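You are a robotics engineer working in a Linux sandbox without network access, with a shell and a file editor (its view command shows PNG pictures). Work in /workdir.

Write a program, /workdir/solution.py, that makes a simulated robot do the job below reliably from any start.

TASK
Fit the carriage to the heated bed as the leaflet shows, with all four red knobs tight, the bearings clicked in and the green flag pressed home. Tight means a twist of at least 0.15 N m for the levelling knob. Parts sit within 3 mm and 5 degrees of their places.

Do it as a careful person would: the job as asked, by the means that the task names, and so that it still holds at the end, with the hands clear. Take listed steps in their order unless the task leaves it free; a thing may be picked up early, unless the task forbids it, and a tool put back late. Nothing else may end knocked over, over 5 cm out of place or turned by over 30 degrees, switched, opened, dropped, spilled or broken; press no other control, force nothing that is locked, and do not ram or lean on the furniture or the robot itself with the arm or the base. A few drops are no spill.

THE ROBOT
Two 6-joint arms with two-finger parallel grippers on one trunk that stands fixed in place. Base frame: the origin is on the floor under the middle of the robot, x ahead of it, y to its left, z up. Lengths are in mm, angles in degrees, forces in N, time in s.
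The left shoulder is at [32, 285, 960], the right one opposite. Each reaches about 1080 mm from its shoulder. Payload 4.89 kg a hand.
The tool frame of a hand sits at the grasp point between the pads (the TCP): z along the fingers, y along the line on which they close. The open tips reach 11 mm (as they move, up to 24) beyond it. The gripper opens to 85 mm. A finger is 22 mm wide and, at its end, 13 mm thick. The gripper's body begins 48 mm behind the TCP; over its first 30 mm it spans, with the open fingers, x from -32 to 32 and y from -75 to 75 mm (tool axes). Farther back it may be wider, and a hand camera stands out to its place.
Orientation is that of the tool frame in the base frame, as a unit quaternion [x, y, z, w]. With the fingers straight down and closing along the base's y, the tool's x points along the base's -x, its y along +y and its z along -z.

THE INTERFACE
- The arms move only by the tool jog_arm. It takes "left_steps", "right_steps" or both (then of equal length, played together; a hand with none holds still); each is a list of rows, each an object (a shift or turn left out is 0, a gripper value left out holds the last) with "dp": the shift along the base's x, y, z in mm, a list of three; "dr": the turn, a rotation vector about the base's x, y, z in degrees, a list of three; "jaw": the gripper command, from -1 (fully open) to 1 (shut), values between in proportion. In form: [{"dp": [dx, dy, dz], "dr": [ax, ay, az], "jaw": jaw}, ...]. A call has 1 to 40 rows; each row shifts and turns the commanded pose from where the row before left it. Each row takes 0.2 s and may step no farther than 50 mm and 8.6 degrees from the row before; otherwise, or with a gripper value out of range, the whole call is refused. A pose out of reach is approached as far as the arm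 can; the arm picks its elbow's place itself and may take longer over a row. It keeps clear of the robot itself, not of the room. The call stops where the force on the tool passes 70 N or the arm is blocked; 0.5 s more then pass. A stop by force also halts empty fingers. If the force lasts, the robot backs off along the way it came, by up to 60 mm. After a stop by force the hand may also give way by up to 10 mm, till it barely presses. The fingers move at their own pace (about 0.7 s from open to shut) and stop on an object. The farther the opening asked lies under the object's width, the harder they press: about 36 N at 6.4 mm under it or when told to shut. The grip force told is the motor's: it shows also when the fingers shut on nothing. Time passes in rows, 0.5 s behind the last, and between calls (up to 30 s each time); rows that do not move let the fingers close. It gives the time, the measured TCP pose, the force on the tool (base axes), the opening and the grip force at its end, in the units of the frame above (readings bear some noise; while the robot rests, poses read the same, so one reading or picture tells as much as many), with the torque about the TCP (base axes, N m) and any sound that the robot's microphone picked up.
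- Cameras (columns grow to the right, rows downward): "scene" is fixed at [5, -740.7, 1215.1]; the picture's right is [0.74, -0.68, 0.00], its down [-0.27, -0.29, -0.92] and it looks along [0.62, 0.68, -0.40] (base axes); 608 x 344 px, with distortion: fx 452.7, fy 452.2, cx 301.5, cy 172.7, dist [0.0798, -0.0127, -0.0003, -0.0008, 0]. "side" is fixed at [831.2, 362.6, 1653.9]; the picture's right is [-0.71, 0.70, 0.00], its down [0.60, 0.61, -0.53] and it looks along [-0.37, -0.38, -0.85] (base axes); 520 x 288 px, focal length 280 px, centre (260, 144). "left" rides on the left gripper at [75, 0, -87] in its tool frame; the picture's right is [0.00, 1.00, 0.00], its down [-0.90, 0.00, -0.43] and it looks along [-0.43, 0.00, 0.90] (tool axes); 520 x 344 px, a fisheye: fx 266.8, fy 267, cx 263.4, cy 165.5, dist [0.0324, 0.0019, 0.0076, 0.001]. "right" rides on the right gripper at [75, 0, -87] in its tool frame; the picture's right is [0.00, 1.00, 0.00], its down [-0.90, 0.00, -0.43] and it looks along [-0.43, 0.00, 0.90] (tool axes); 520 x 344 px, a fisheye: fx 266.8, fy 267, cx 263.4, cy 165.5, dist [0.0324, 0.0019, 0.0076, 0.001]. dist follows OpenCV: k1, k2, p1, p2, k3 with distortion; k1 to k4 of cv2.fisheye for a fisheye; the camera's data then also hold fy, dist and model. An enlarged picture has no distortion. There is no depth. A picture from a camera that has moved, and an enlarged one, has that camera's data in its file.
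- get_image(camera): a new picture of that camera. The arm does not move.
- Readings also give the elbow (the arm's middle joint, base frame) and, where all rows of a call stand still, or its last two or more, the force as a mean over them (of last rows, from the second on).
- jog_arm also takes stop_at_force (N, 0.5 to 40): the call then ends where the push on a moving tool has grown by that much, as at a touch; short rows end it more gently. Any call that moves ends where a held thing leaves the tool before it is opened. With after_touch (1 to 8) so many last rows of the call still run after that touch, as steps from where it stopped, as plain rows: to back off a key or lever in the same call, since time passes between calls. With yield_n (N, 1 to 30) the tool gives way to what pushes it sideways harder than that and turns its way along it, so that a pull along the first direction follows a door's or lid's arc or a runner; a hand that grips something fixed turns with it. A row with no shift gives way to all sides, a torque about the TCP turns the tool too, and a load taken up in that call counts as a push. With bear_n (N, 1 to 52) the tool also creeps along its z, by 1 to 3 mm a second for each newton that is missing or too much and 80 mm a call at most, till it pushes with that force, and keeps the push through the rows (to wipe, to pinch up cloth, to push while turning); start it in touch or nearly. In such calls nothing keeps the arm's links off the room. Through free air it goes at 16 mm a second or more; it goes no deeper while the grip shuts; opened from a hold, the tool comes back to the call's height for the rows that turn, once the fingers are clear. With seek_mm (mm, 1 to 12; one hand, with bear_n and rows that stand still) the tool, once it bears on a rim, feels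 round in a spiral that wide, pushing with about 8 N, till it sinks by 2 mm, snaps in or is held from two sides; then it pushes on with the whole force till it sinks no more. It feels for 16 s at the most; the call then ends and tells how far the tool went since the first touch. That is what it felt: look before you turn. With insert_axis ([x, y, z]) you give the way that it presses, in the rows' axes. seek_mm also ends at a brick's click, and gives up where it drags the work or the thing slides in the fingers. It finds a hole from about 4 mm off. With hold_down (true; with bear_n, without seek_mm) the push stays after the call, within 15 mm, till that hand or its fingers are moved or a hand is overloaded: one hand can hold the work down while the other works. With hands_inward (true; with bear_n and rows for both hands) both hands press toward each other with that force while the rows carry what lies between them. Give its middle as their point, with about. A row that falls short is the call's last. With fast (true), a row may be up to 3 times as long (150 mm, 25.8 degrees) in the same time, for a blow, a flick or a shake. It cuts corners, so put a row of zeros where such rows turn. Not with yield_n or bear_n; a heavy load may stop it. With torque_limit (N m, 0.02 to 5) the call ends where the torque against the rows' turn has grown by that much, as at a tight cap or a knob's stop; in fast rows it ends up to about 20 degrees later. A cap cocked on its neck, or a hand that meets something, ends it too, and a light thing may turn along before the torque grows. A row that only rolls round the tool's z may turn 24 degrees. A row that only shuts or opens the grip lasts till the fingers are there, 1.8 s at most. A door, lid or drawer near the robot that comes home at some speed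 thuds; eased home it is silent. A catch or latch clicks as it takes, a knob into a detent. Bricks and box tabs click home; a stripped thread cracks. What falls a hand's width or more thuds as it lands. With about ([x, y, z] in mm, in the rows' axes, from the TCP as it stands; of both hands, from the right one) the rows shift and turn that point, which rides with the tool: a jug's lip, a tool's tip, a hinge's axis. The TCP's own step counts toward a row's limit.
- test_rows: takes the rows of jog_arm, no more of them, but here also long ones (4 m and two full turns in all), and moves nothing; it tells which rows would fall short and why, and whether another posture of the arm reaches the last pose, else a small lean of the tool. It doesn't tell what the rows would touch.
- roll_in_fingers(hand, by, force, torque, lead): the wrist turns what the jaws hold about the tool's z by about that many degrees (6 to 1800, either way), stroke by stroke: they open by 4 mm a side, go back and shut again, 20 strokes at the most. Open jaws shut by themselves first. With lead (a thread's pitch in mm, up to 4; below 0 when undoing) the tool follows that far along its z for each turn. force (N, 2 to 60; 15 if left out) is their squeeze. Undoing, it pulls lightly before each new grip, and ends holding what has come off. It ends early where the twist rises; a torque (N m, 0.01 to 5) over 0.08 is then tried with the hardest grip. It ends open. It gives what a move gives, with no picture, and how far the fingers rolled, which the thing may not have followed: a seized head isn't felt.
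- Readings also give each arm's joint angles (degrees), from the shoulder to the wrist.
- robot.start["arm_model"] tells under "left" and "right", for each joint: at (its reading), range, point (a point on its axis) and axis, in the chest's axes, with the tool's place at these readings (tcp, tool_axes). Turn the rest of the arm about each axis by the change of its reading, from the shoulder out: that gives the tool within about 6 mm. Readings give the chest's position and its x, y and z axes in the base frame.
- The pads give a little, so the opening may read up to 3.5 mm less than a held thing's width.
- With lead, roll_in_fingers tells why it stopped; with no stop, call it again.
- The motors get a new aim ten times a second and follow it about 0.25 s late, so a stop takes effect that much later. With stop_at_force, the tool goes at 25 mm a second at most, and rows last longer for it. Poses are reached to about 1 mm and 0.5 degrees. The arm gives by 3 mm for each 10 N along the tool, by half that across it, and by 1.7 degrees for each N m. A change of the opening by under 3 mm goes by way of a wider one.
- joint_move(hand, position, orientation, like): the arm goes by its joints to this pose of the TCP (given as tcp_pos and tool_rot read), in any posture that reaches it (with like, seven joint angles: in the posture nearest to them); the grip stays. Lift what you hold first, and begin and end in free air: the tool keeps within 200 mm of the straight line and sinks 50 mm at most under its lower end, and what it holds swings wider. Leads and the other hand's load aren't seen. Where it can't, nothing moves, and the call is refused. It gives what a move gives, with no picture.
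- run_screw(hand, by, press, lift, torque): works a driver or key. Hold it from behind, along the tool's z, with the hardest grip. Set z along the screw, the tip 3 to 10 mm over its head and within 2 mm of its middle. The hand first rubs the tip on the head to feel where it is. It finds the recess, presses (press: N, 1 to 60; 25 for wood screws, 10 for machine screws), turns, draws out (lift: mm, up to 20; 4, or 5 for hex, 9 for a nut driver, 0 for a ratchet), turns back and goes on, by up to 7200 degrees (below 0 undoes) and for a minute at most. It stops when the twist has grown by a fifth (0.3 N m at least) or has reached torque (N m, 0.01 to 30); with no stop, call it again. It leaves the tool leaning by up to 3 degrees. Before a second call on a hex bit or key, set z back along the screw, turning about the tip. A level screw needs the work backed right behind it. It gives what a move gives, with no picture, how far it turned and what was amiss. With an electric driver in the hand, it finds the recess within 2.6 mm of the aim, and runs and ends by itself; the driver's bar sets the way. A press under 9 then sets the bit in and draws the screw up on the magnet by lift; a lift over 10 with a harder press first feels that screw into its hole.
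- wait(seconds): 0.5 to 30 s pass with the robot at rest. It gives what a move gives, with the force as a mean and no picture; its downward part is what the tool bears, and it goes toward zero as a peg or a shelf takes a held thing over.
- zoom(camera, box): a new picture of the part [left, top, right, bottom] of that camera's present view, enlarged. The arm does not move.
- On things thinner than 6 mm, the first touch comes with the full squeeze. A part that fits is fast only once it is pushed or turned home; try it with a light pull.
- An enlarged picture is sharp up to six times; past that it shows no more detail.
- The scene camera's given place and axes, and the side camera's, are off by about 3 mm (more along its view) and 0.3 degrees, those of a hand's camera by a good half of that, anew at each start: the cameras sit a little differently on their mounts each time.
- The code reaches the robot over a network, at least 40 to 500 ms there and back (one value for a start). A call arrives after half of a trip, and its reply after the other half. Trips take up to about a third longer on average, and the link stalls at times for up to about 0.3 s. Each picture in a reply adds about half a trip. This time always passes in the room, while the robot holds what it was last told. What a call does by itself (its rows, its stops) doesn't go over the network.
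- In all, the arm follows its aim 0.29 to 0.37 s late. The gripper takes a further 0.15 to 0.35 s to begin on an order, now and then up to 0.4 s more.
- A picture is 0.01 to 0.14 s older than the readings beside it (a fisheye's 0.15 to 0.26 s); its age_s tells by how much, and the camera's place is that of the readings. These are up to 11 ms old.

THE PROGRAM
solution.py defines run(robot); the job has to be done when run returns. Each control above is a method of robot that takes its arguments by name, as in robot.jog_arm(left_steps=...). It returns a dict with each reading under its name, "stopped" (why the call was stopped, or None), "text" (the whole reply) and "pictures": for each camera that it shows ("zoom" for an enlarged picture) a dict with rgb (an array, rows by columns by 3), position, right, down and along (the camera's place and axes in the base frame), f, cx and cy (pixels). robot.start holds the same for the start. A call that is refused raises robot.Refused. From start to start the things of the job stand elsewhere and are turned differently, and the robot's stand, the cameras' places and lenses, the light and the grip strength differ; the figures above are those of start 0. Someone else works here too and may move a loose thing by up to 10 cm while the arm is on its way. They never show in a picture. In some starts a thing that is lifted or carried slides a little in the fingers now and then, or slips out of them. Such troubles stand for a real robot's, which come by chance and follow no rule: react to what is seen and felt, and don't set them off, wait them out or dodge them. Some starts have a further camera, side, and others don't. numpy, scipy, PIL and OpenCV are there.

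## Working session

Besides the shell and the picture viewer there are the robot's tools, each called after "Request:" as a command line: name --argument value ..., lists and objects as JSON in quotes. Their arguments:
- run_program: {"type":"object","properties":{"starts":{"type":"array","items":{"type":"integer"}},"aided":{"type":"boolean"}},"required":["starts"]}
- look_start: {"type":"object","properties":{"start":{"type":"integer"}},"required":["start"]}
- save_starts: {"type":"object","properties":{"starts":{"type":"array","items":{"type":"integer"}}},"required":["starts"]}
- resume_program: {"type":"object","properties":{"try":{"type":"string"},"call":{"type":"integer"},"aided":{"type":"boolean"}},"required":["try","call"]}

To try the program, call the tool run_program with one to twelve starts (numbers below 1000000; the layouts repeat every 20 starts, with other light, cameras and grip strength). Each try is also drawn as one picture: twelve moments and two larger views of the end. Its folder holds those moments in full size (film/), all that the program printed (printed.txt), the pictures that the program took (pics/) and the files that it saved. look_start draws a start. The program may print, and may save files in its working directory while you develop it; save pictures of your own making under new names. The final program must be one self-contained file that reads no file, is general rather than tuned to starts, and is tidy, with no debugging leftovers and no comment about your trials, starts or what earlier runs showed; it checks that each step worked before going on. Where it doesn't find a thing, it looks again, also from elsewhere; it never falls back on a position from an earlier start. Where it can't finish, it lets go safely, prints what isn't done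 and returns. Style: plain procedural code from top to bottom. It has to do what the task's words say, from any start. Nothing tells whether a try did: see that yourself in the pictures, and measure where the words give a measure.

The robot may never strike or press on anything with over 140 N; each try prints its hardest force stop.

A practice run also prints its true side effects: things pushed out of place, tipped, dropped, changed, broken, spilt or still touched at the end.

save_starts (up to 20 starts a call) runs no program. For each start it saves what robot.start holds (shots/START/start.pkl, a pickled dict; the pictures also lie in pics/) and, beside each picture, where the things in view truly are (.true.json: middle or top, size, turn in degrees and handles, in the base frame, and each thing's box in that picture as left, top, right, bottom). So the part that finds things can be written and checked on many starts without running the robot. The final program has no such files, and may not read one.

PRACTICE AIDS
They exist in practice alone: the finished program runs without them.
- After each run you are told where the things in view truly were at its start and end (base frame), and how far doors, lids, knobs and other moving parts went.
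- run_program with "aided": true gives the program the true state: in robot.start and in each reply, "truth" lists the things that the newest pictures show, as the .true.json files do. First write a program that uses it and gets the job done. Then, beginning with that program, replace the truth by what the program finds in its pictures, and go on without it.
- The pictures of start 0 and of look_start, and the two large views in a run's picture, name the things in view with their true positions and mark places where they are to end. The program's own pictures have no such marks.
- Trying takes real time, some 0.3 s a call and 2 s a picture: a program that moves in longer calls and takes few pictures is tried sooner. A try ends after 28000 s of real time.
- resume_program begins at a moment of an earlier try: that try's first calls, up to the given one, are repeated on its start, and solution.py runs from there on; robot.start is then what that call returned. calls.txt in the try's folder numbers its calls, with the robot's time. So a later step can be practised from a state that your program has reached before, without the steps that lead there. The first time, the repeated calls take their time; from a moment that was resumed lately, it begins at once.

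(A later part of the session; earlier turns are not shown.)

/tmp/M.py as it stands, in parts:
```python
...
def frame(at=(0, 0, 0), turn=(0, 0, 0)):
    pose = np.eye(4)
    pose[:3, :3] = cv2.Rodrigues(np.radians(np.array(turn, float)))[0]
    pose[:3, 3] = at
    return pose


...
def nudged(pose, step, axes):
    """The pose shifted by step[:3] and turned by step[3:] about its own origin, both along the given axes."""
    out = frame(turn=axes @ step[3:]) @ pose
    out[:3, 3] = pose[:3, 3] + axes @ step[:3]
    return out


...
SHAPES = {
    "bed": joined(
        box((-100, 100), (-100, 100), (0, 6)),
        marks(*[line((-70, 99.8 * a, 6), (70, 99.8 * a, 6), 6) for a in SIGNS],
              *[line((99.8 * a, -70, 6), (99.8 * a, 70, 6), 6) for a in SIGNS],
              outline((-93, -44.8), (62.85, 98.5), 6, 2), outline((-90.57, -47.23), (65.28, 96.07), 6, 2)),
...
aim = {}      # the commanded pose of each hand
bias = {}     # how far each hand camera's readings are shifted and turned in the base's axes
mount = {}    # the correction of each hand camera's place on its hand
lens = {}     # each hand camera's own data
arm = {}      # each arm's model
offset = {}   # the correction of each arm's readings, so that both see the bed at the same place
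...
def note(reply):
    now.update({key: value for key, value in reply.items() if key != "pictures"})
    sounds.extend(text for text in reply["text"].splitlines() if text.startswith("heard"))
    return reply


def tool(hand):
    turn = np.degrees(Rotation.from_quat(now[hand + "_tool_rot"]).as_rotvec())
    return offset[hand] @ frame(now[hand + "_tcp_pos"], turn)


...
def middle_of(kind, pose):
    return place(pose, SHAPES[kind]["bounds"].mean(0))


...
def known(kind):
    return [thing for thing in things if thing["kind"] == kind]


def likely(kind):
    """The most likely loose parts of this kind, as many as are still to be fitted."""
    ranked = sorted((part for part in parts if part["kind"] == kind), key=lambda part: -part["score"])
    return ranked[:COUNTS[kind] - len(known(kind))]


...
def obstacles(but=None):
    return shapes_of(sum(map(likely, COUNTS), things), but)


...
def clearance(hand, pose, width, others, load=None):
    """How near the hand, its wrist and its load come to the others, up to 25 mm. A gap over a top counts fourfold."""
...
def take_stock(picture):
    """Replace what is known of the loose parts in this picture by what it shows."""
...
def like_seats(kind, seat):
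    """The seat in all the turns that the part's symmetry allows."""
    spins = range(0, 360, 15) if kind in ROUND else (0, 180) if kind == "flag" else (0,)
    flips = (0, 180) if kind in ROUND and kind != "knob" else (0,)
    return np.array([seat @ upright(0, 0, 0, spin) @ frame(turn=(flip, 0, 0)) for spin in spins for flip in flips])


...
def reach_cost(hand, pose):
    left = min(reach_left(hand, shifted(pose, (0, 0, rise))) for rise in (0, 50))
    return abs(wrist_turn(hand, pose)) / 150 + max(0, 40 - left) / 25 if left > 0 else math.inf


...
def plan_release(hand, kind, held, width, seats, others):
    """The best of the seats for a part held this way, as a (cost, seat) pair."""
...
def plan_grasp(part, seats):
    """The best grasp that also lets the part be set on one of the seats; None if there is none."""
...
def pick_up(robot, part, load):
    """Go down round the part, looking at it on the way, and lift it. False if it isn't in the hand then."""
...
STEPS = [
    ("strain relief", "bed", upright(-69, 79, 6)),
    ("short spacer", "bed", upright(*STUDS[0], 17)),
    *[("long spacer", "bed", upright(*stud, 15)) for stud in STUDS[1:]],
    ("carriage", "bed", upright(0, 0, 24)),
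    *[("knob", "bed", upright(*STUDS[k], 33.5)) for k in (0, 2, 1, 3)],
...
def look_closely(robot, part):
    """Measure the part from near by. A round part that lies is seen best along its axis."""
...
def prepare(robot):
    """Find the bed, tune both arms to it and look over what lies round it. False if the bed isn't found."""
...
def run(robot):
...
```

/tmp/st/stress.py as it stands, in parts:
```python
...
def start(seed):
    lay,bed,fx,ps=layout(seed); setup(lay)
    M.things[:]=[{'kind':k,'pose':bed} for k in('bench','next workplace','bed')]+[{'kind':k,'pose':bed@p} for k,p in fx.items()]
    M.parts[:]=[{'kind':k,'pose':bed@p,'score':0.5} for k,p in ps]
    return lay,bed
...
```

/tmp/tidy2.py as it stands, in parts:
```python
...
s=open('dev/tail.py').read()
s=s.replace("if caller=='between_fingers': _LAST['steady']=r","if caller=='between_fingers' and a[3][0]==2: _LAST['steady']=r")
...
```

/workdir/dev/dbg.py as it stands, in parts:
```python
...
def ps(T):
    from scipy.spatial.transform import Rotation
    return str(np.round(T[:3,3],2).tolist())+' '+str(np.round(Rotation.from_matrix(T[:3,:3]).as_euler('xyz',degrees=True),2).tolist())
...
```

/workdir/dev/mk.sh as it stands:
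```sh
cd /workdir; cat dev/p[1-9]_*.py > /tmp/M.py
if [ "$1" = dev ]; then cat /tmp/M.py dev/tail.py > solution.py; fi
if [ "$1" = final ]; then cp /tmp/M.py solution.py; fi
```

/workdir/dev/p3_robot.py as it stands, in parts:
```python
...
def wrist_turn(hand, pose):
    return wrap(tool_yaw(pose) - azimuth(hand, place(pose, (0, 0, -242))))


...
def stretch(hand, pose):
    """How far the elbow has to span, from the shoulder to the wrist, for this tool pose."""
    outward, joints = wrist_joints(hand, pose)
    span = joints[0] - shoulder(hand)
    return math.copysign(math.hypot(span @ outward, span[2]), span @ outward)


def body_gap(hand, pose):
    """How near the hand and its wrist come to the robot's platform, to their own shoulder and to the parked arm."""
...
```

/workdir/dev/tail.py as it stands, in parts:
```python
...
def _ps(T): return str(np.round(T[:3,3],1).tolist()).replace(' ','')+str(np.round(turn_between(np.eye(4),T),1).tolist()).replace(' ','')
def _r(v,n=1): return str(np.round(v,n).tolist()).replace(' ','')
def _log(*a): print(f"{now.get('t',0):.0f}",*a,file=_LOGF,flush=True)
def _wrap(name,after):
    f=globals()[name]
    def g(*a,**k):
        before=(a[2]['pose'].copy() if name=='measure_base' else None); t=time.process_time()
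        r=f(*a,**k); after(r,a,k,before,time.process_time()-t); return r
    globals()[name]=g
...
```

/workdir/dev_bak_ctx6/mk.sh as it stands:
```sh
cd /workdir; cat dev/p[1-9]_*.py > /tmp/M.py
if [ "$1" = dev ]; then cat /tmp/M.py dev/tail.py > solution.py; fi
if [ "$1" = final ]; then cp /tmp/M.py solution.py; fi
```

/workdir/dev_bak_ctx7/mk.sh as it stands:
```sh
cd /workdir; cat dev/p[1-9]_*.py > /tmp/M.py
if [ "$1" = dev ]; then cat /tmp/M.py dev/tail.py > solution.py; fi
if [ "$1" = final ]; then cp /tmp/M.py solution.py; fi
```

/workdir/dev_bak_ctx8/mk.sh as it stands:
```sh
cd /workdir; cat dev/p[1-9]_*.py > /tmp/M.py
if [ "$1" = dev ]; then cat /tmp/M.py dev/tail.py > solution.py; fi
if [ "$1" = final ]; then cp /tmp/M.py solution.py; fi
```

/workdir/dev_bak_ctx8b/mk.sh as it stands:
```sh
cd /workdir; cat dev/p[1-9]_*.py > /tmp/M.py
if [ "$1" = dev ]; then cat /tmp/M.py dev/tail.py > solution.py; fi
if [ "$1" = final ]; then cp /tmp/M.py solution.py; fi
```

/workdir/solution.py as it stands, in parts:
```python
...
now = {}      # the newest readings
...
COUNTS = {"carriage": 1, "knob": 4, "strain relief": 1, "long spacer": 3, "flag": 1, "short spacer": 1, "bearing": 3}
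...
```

```bash
cd /workdir && cat > dev/replay.py <<'E'
"offline replay of a try's pictures through the program (free-air part only): the arm is taken to stand where it was sent"
import sys,pickle,json,glob,os,time; sys.path[:0]=['/tmp','/workdir/dev']
import M,numpy as np,cv2
from numpy.linalg import inv,norm
from scipy.spatial.transform import Rotation as R
class Done(Exception): pass
class Fake:
    class Refused(Exception): pass
    def __init__(s,run):
        n=int(run.split('start')[-1]); s.start=pickle.load(open(f'/workdir/shots/{n%20}/start.pkl','rb'))
        for h in M.HANDS:
            s.start['pictures'][h].update({k:v for k,v in json.load(open(f'{run}/pics/000_{h}.json')).items() if k in('f','cx','cy')})
        s.files=sorted(glob.glob(run+'/pics/*_zoom.png'),key=lambda f:int(os.path.basename(f).split('_')[0])); s.k=0
        s.r={k:v for k,v in s.start.items() if k!='pictures'}; s.r['text']=''
    def jog_arm(s,**a):
        for h in M.HANDS:
            for row in a.get(h+'_steps',[]):
                s.r[h+'_tcp_pos']=(np.add(s.r[h+'_tcp_pos'],row.get('dp',[0,0,0]))).tolist()
                s.r[h+'_tool_rot']=(R.from_rotvec(np.radians(row.get('dr',[0,0,0])))*R.from_quat(s.r[h+'_tool_rot'])).as_quat().tolist()
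                if 'jaw' in row: s.r[h+'_grip_width']=(1-row['jaw'])*42.5
            s.r[h+'_mean force']=[0,0,0]
        return {**s.r,'stopped':None}
    def zoom(s,camera,box):
        f=s.files[s.k]; s.k+=1; s.last=os.path.basename(f); z=json.load(open(f.replace('.png','.json'))); z['rgb']=cv2.imread(f)[...,::-1]
        off=norm((M.frame(s.r[camera+'_tcp_pos'],np.degrees(R.from_quat(s.r[camera+'_tool_rot']).as_rotvec()))@M.CAMERA)[:3,3]-z['position'])
        if off>8: print('  !! diverged at',s.last,round(off))
        return {'text':'','pictures':{'zoom':z}}
def begin(run):
    robot=Fake(run); M.note(robot.start)
    for l in (M.things,M.parts,M.misses,M.fumbles,M.sounds): l.clear()
    for h in M.HANDS:
        M.offset[h],M.mount[h],M.bias[h]=np.eye(4),np.eye(4),np.zeros(6)
        M.aim[h],M.lens[h],M.arm[h]=M.tool(h),robot.start['pictures'][h],robot.start['arm_model'][h]
    return robot
def show():
    bed=M.known('bed')[0]['pose']
    for k in M.COUNTS:
        lk=M.likely(k)
        print(' ',k,[(('*' if any(p is q for q in lk) else '')+f"{p['score']:.2f}",M.middle_of(k,inv(bed)@p['pose']).round().tolist()) for p in sorted(M.parts,key=lambda p:-p['score']) if p['kind']==k][:6])
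if __name__=='__main__':
    robot=begin(sys.argv[1]); print(M.prepare(robot),robot.last); show()
    part=M.likely('strain relief')[0]; print(M.look_closely(robot,part),robot.last)
    kind,base,seat=M.STEPS[0]; base=M.known(base)[0]
    load=M.plan_grasp(part,M.like_seats(kind,base['pose']@seat)); print('direct',load and load['cost'])
    for n in ('090','116'):
        import dbg
        p=dbg.load(M,f'{sys.argv[1]}/pics/{n}_zoom.png'); p['pose']=M.nudged(p['pose'],-M.bias['right'],np.eye(3))@M.mount['right']; M.take_stock(p); print(n); show()
E
time python3 dev/replay.py runs/036_start203
```

```text
True 063_zoom.png
  carriage [('*0.70', [-227.0, -19.0, 11.0])]
  knob [('*0.75', [150.0, -27.0, 6.0]), ('*0.74', [183.0, -93.0, 6.0]), ('*0.73', [284.0, 88.0, 6.0]), ('*0.63', [291.0, 182.0, 6.0])]
  strain relief [('*0.68', [110.0, 214.0, 8.0]), ('0.27', [-195.0, 14.0, 8.0]), ('0.26', [-225.0, -56.0, 8.0]), ('0.24', [-261.0, 23.0, 8.0]), ('0.13', [-223.0, -13.0, 8.0])]
  long spacer [('*0.82', [307.0, -63.0, 9.0]), ('*0.77', [189.0, 188.0, 9.0]), ('*0.76', [336.0, 68.0, 9.0]), ('0.22', [-272.0, -160.0, 8.0]), ('0.15', [-319.0, -165.0, 8.0]), ('0.15', [-343.0, -163.0, 8.0])]
  flag [('*0.22', [-228.0, 252.0, 18.0]), ('0.15', [-473.0, 78.0, 18.0])]
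  short spacer [('*0.62', [126.0, 147.0, 7.0]), ('0.11', [-288.0, 72.0, 8.0]), ('0.10', [-188.0, 191.0, 8.0]), ('0.10', [-228.0, 175.0, 8.0]), ('0.10', [-243.0, 188.0, 8.0]), ('0.10', [18.0, 175.0, 8.0])]
  bearing [('*0.43', [-172.0, 241.0, 7.0]), ('*0.42', [-44.0, 131.0, 7.0]), ('*0.38', [212.0, 65.0, 8.0])]
True 068_zoom.png
direct 1.9633832870768788
090
  carriage [('*0.70', [-227.0, -19.0, 11.0])]
  knob [('*0.75', [150.0, -27.0, 6.0]), ('*0.74', [183.0, -93.0, 6.0]), ('*0.63', [284.0, 88.0, 6.0]), ('*0.48', [291.0, 182.0, 6.0]), ('0.15', [158.0, -43.0, 20.0])]
  strain relief [('*0.70', [219.0, 131.0, 8.0]), ('0.27', [-195.0, 14.0, 8.0]), ('0.26', [-225.0, -56.0, 8.0]), ('0.24', [-261.0, 23.0, 8.0]), ('0.13', [-223.0, -13.0, 8.0])]
  long spacer [('*0.82', [307.0, -63.0, 9.0]), ('*0.77', [336.0, 68.0, 9.0]), ('*0.70', [189.0, 189.0, 9.0]), ('0.22', [-272.0, -160.0, 8.0]), ('0.15', [-319.0, -165.0, 8.0]), ('0.15', [-343.0, -163.0, 8.0])]
  flag [('*0.22', [-228.0, 252.0, 18.0]), ('0.15', [-473.0, 78.0, 18.0])]
  short spacer [('*0.61', [126.0, 147.0, 7.0]), ('0.11', [-288.0, 72.0, 8.0]), ('0.10', [-188.0, 191.0, 8.0]), ('0.10', [-228.0, 175.0, 8.0]), ('0.10', [-243.0, 188.0, 8.0]), ('0.10', [226.0, 61.0, 8.0])]
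  bearing [('*0.43', [-172.0, 241.0, 7.0]), ('*0.42', [-44.0, 131.0, 7.0]), ('*0.39', [212.0, 64.0, 8.0]), ('0.09', [35.0, 176.0, 7.0]), ('0.08', [371.0, 285.0, 8.0])]
116
  carriage [('*0.70', [-227.0, -19.0, 11.0])]
  knob [('*0.75', [150.0, -27.0, 6.0]), ('*0.74', [183.0, -93.0, 6.0]), ('*0.64', [284.0, 88.0, 6.0]), ('*0.45', [291.0, 182.0, 6.0]), ('0.15', [158.0, -43.0, 20.0])]
  strain relief [('*0.73', [221.0, 132.0, 8.0]), ('0.27', [-195.0, 14.0, 8.0]), ('0.26', [-225.0, -56.0, 8.0]), ('0.24', [-261.0, 23.0, 8.0]), ('0.13', [-223.0, -13.0, 8.0])]
  long spacer [('*0.82', [307.0, -63.0, 9.0]), ('*0.75', [336.0, 68.0, 9.0]), ('*0.73', [189.0, 189.0, 9.0]), ('0.22', [-272.0, -160.0, 8.0]), ('0.15', [-319.0, -165.0, 8.0]), ('0.15', [-343.0, -163.0, 8.0])]
  flag [('*0.22', [-228.0, 252.0, 18.0]), ('0.15', [-473.0, 78.0, 18.0])]
  short spacer [('*0.64', [126.0, 146.0, 7.0]), ('0.11', [-288.0, 72.0, 8.0]), ('0.10', [-188.0, 191.0, 8.0]), ('0.10', [-228.0, 175.0, 8.0]), ('0.10', [-243.0, 188.0, 8.0]), ('0.10', [18.0, 175.0, 8.0])]
  bearing [('*0.43', [-172.0, 241.0, 7.0]), ('*0.42', [-44.0, 131.0, 7.0]), ('*0.34', [212.0, 65.0, 8.0]), ('0.11', [35.0, 175.0, 7.0])]
real	0m23.404s
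user	0m22.358s
sys	0m1.168s
```

```bash
cd /workdir && cat > /tmp/r2.py <<'E'
import sys; sys.path[:0]=['/tmp','/workdir/dev']
from replay import *
import dbg
robot=begin('runs/036_start203'); M.prepare(robot)
print([(t['kind'],dbg.ps(t['pose'])) for t in M.things])
j=robot.jog_arm
def jog(**a):
    r=j(**a)
    for h in M.HANDS:
        if r[h+'_grip_width']<1: robot.r[h+'_grip_width']=r[h+'_grip_width']=13.3
    return r
robot.jog_arm=jog
part=M.likely('strain relief')[0]; M.look_closely(robot,part); print(dbg.ps(part['pose']))
kind,base,seat=M.STEPS[0]; base=M.known(base)[0]
seats=M.like_seats(kind,base['pose']@seat)
load=M.plan_grasp(part,seats); print(load['hand'],load['cost'],dbg.ps(load['pose']))
print(M.pick_up(robot,part,load),robot.last, dbg.ps(load['held']))
goal=seats[0]@inv(load['held']); h=load['hand']
print('goal',dbg.ps(goal),'turn',M.wrist_turn(h,goal),'stretch',M.stretch(h,goal),'body',M.body_gap(h,goal),'reach',M.reach_cost(h,goal))
for t in sum(map(M.likely,M.COUNTS),M.things):
    c=M.clearance(h,goal,20,[(M.SHAPES[t['kind']],t['pose'])])
    if c<25: print(t['kind'],c)
print(M.plan_release(h,kind,load['held'],load['width'],seats,M.obstacles())[0])
E
python3 /tmp/r2.py; for n in 065 068 072 074 090 098 101 124 127 133; do cat runs/036_start203/pics/${n}_zoom.json; echo; done
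```

```text
[('bench', '[345.43, -30.64, 739.71] [0.01, 0.02, -89.94]'), ('next workplace', '[346.17, -29.98, 745.12] [-0.0, 0.0, -89.86]'), ('bed', '[345.43, -30.64, 739.71] [0.01, 0.02, -89.94]'), ('leaflet', '[608.97, -136.82, 739.71] [0.01, 0.02, -92.3]'), ('rest', '[521.48, 73.03, 739.77] [0.01, 0.02, -89.75]')]
[558.81, -140.22, 739.71] [0.0, -0.0, -176.59]
right 1.9633832870768788 [547.19, -146.92, 772.57] [-180.0, 0.0, -176.59]
True 074_zoom.png [-12.0, 6.0, 32.87] [180.0, 0.0, 0.0]
goal [430.36, 26.44, 778.61] [-179.99, 0.02, -89.94] turn 53.11204802517321 stretch 468.1312160014216 body 170.5722932874138 reach 0.35408032016782137
bed 5.428540997055116
bearing 12.195748652473458
1.7350311200668254
{"position": [555.3, -140.9, 942.6], "right": [-1.0, 0.0019, -0.0022], "down": [0.0014, 0.9731, 0.2303], "along": [0.0025, 0.2303, -0.9731], "f": 830.1, "cx": 275.8, "cy": 471.9, "age_s": 0.236}
{"position": [560.9, -232.9, 911.4], "right": [-1.0, -0.0048, -0.0044], "down": [-0.0063, 0.876, 0.4823], "along": [0.0015, 0.4823, -0.876], "f": 846.0, "cx": 248.8, "cy": 242.3, "age_s": 0.228}
{"position": [471.2, -151.9, 910.1], "right": [-0.0609, 0.9982, 0.0025], "down": [0.9031, 0.0541, 0.4259], "along": [0.425, 0.0282, -0.9048], "f": 1317.9, "cx": 209.9, "cy": 184.5, "age_s": 0.252}
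{"position": [472.4, -149.7, 870.7], "right": [-0.0608, 0.9982, 0.0026], "down": [0.9031, 0.0539, 0.4259], "along": [0.425, 0.0281, -0.9048], "f": 1034.4, "cx": 220.6, "cy": 65.9, "age_s": 0.245}
{"position": [476.1, -245.3, 1141.5], "right": [-0.0022, 1.0, -0.0022], "down": [0.9717, 0.0026, 0.2363], "along": [0.2363, -0.0015, -0.9717], "f": 521.3, "cx": 264.8, "cy": 406.3, "age_s": 0.233}
{"position": [403.2, -294.2, 910.6], "right": [-0.4939, 0.8695, -0.0026], "down": [0.7859, 0.4477, 0.4267], "along": [0.3721, 0.2088, -0.9044], "f": 1311.6, "cx": 220.6, "cy": 197.8, "age_s": 0.251}
{"position": [403.5, -296.0, 870.6], "right": [-0.4937, 0.8696, -0.0024], "down": [0.7861, 0.4474, 0.4265], "along": [0.372, 0.2087, -0.9045], "f": 1035.3, "cx": 209.9, "cy": 61.1, "age_s": 0.24}
{"position": [404.5, -297.8, 908.9], "right": [-0.4997, 0.8662, -0.0022], "down": [0.7809, 0.4516, 0.4315], "along": [0.3748, 0.2139, -0.9021], "f": 1307.0, "cx": 218.0, "cy": 192.8, "age_s": 0.234}
{"position": [404.1, -297.8, 868.3], "right": [-0.5, 0.866, -0.0022], "down": [0.7809, 0.4519, 0.4314], "along": [0.3746, 0.214, -0.9021], "f": 1022.8, "cx": 218.7, "cy": 57.3, "age_s": 0.226}
{"position": [428.9, -51.3, 911.7], "right": [-1.0, 0.0043, -0.0061], "down": [0.0013, 0.9016, 0.4327], "along": [0.0074, 0.4327, -0.9015], "f": 959.8, "cx": 214.2, "cy": 27.3, "age_s": 0.23}
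```

```bash
cd /workdir && cp solution.py /tmp/final_035.py && cp -r dev dev_bak_ctx9 && rm -f dev_bak_ctx9/t1.pkl dev_bak_ctx9/t2.pkl
cat > dev/x8.py <<'E'

# ---- diagnosis of the first step
def _rel(r,a,k,b,t):
    if traceback.extract_stack(limit=3)[0].name!='line_up': return
    h,kind,held,width,seats,others=a; goal=seats[0]@inv(held)
    near=[(x['kind'],round(x.get('score',1),2),round(c,2)) for x in sum(map(likely,COUNTS),things) for c in [clearance(h,goal,width+6,[(SHAPES[x['kind']],x['pose'])])] if c<25]
    _log('  release',round(r[0],2),'held',_ps(held),'reach',round(reach_cost(h,goal),2),near)
_wrap('plan_release',_rel)
_wrap('move',lambda r,a,k,b,t:now['t']>125 and _log('      move',a[1],'aim',_r(aim[a[1]][:3,3]),'tool',_r(tool(a[1])[:3,3]),bool(r)))
_try2=try_part
def try_part(robot,part,*a):
    if part['kind']!='strain relief': raise RuntimeError('end of the diagnosis')
    return _try2(robot,part,*a)
E
sh dev/mk.sh dev && cat dev/x8.py >> solution.py && python3 -c "import ast;ast.parse(open('solution.py').read())"
```

```text
(no output)
```

Request:
run_program --starts '[203]' --aided true

```text
start 203: the program crashed; ended at 228 s after 97 calls; force stops 0; side effects: none; picture: runs/037_start203/film.png
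truly, at the start (base frame, mm): strain relief middle [558.0, -140.0, 748.0], turned -177.0 degrees; short spacer middle [492.0, -155.0, 747.0], turned 6.0 degrees; long spacer middle [282.0, -337.0, 749.0], turned 69.0 degrees; long spacer middle [413.0, -366.0, 749.0], turned -167.0 degrees; long spacer middle [533.0, -218.0, 749.0], turned -29.0 degrees; bed carriage middle [325.0, 197.0, 751.0], turned -98.0 degrees; linear bearing middle [475.0, 15.0, 747.0], turned 105.0 degrees; linear bearing middle [585.0, 146.0, 747.0], turned 21.0 degrees; linear bearing middle [407.0, -242.0, 747.0], turned 83.0 degrees; levelling knob middle [252.0, -213.0, 745.0], turned -100.0 degrees; levelling knob middle [318.0, -180.0, 745.0], turned -96.0 degrees; levelling knob middle [527.0, -320.0, 745.0], turned 64.0 degrees; levelling knob middle [433.0, -314.0, 745.0], turned 23.0 degrees; end stop flag middle [598.0, 199.0, 758.0], turned -105.0 degrees; bed leaflet middle [705.0, -138.0, 873.0], turned -92.0 degrees; bearing rest middle [520.0, 75.0, 749.0], turned -90.0 degrees
truly, at the end (base frame, mm): strain relief middle [424.0, 39.0, 754.0], turned -89.0 degrees; short spacer middle [492.0, -155.0, 747.0], turned 6.0 degrees; long spacer middle [282.0, -337.0, 749.0], turned 69.0 degrees; long spacer middle [413.0, -366.0, 749.0], turned -167.0 degrees; long spacer middle [533.0, -218.0, 749.0], turned -29.0 degrees; bed carriage middle [325.0, 197.0, 751.0], turned -98.0 degrees; linear bearing middle [475.0, 15.0, 747.0], turned 105.0 degrees; linear bearing middle [585.0, 146.0, 747.0], turned 21.0 degrees; linear bearing middle [407.0, -242.0, 747.0], turned 83.0 degrees; levelling knob middle [252.0, -213.0, 745.0], turned -100.0 degrees; levelling knob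 middle [318.0, -180.0, 745.0], turned -96.0 degrees; levelling knob middle [527.0, -320.0, 745.0], turned 64.0 degrees; levelling knob middle [433.0, -314.0, 745.0], turned 23.0 degrees; end stop flag middle [598.0, 199.0, 758.0], turned -105.0 degrees; bearing rest middle [520.0, 75.0, 749.0], turned -90.0 degrees; heated bed middle [345.0, -30.0, 761.0], turned -90.0 degrees
The strain relief is not fitted yet: looking for it again.
Traceback (most recent call last):
  File "solution.py", line 1738, in run
    try: _run(robot)
         ~~~~^^^^^^^
  File "solution.py", line 1671, in run
    if fit_part(robot, kind, known(base)[0], seat):
       ~~~~~~~~^^^^^^^^^^^^^^^^^^^^^^^^^^^^^^^^^^^
  File "solution.py", line 1629, in fit_part
    pose = try_part(robot, part, base, seat)
  File "solution.py", line 1752, in try_part
    if part['kind']!='strain relief': raise RuntimeError('end of the diagnosis')
                                      ^^^^^^^^^^^^^^^^^^^^^^^^^^^^^^^^^^^^^^^^^^
RuntimeError: end of the diagnosis
```

```bash
cd /workdir && cp /tmp/final_035.py solution.py && cut -c1-230 runs/037_start203/log.txt
```

```text
43 calibrate right [345.0,-29.8,740.8][0.0,0.0,-90.0] [-1.7,1.2,-0.3][0.1,0.2,-0.1] [-0.3,0.61,-0.36,0.0,-0.07,0.12]
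76 calibrate left [345.1,-29.9,740.3][0.0,0.0,-89.9] [0.3,-2.0,3.8][-0.1,0.2,-0.1] [0.37,1.35,0.46,0.01,-0.04,0.13]
86   stock #15 cpu 3 
93   stock #16 cpu 2 
98   stock #17 cpu 3 
105   stock #18 cpu 3 
117   stock #19 cpu 2 
122   stock #20 cpu 2 
129       move right aim [558.5,-84.4,838.9] tool [556.5,-85.3,842.1] False
132       move right aim [558.5,-155.6,831.1] tool [561.0,-154.2,828.7] False
132   locate strain relief #22 sc 0.65 True [558.4,-139.5,740.8][-0.0,-0.0,-176.6] top 756.8 cpu 1
132   plan right cost 2.0 w 14 open 25 lean 0 at [546.7,-146.2,773.7] cpu 0
140       move right aim [546.7,-146.2,821.7] tool [546.1,-146.7,822.7] False
140     pick_up #23 share 0.97 col 1.00
144       move right aim [547.4,-145.8,780.6] tool [546.3,-145.5,783.6] False
144     pick_up #24 share 0.96 col 1.00
146       move right aim [547.9,-146.2,770.7] tool [548.3,-147.0,771.7] False
150       move right aim [547.9,-146.2,782.7] tool [546.8,-147.3,782.6] False
152       move right aim [547.9,-146.2,812.7] tool [546.4,-146.9,814.0] False
152   pick True open 13.6
152   release inf held [-10.6,5.9,30.9][-179.5,-0.1,-0.2] reach 0.35 [('bed', 1, np.float64(0.45)), ('bearing', np.float64(0.38), np.float64(12.37))]
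155       move right aim [468.9,-260.4,791.6] tool [470.4,-261.0,792.6] False
161       move right aim [469.5,-259.4,771.8] tool [469.5,-259.4,771.8] True
161   push gap 0.2 xy [0.6,1.0] F [0.32, -0.1, -0.37] clicks 0
166       move right aim [469.5,-259.4,791.8] tool [469.8,-258.9,791.8] False
168       move right aim [469.5,-259.4,821.8] tool [468.8,-260.8,821.3] False
168   SET DOWN
168 TRY strain relief FAILED
171       move right aim [530.8,-248.9,1040.1] tool [532.2,-246.3,1040.5] False
173   stock #25 cpu 2 [('ca', 0.69), ('kn', 0.77), ('kn', 0.73), ('kn', 0.64), ('kn', 0.47), ('st', 0.72), ('lo', 0.81), ('lo', 0.77), ('lo', 0.69), ('fl', 0.22), ('sh', 0.61), ('be', 0.47), ('be', 0.39), ('be', 0.38)]
179       move right aim [530.8,-249.1,838.9] tool [528.6,-253.6,837.9] False
182       move right aim [459.6,-249.1,831.1] tool [459.6,-248.1,831.4] False
182   locate strain relief #27 sc 0.72 True [475.5,-248.9,740.8][-0.0,-0.0,-150.3] top 756.8 cpu 1
182   plan right cost 2.1 w 14 open 25 lean 0 at [468.0,-260.0,773.7] cpu 0
188       move right aim [468.0,-260.0,821.7] tool [468.4,-258.3,822.7] False
188     pick_up #28 share 0.97 col 1.00
191       move right aim [467.5,-261.5,780.6] tool [468.7,-260.7,782.1] False
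191     pick_up #29 share 0.96 col 1.00
194       move right aim [466.9,-260.7,772.2] tool [468.8,-260.5,773.2] False
198       move right aim [466.9,-260.7,784.2] tool [467.8,-259.8,784.0] False
200       move right aim [466.9,-260.7,814.2] tool [466.9,-259.3,815.8] False
200   pick True open 14.2
200   release 3.06 held [-11.6,6.0,32.4][-179.9,0.3,0.0] reach 0.35 [('bed', 1, np.float64(3.67)), ('bearing', np.float64(0.38), np.float64(13.27))]
204       move right aim [430.0,27.5,825.2] tool [431.7,25.8,825.3] False
204   inhand #30 steady 0.78  d [-0.4,-0.4,0.0][-0.0,0.5,0.4]
204   base #31 0.93 [0.1,0.1,-0.0][0.0,-0.0,0.0]
206       move right aim [428.6,28.2,819.9] tool [430.5,28.1,819.1] False
207       move right aim [428.0,27.3,818.9] tool [430.2,27.4,817.9] False
209       move right aim [427.7,26.9,818.7] tool [429.8,26.3,818.2] False
210       move right aim [427.6,27.2,818.3] tool [429.1,26.8,817.9] False
211       move right aim [428.1,27.2,818.2] tool [429.6,27.3,816.8] False
213       move right aim [428.2,26.9,818.8] tool [429.9,27.5,817.8] False
214       move right aim [428.0,26.4,818.6] tool [429.9,27.5,817.7] False
222       move right aim [430.0,26.7,779.4] tool [430.0,26.7,779.4] True
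222   push gap 0.2 xy [0.3,-0.1] F [0.23, -0.06, -0.13] clicks 0
227       move right aim [430.0,26.7,799.4] tool [429.4,25.8,799.2] False
228       move right aim [430.0,26.7,829.4] tool [429.9,26.6,829.3] False
228     seen_on_seat #32 share 0.95 col 0.92
228   seated strain relief [-0.1,-0.6,-0.0]
228 TRY strain relief ok
228 END cpu 26 clicks 0
```

```bash
cd /workdir && sh dev/mk.sh final && md5sum solution.py && cmp solution.py runs/036_start203/solution.py && echo "identical to the tested final"; ls runs | grep -E "start(209|21[3-6]|21[89]|22[0-4])$"
```

```text
eec4b8e467ac58815fd8cb4e2f6a30eb  solution.py
identical to the tested final
```

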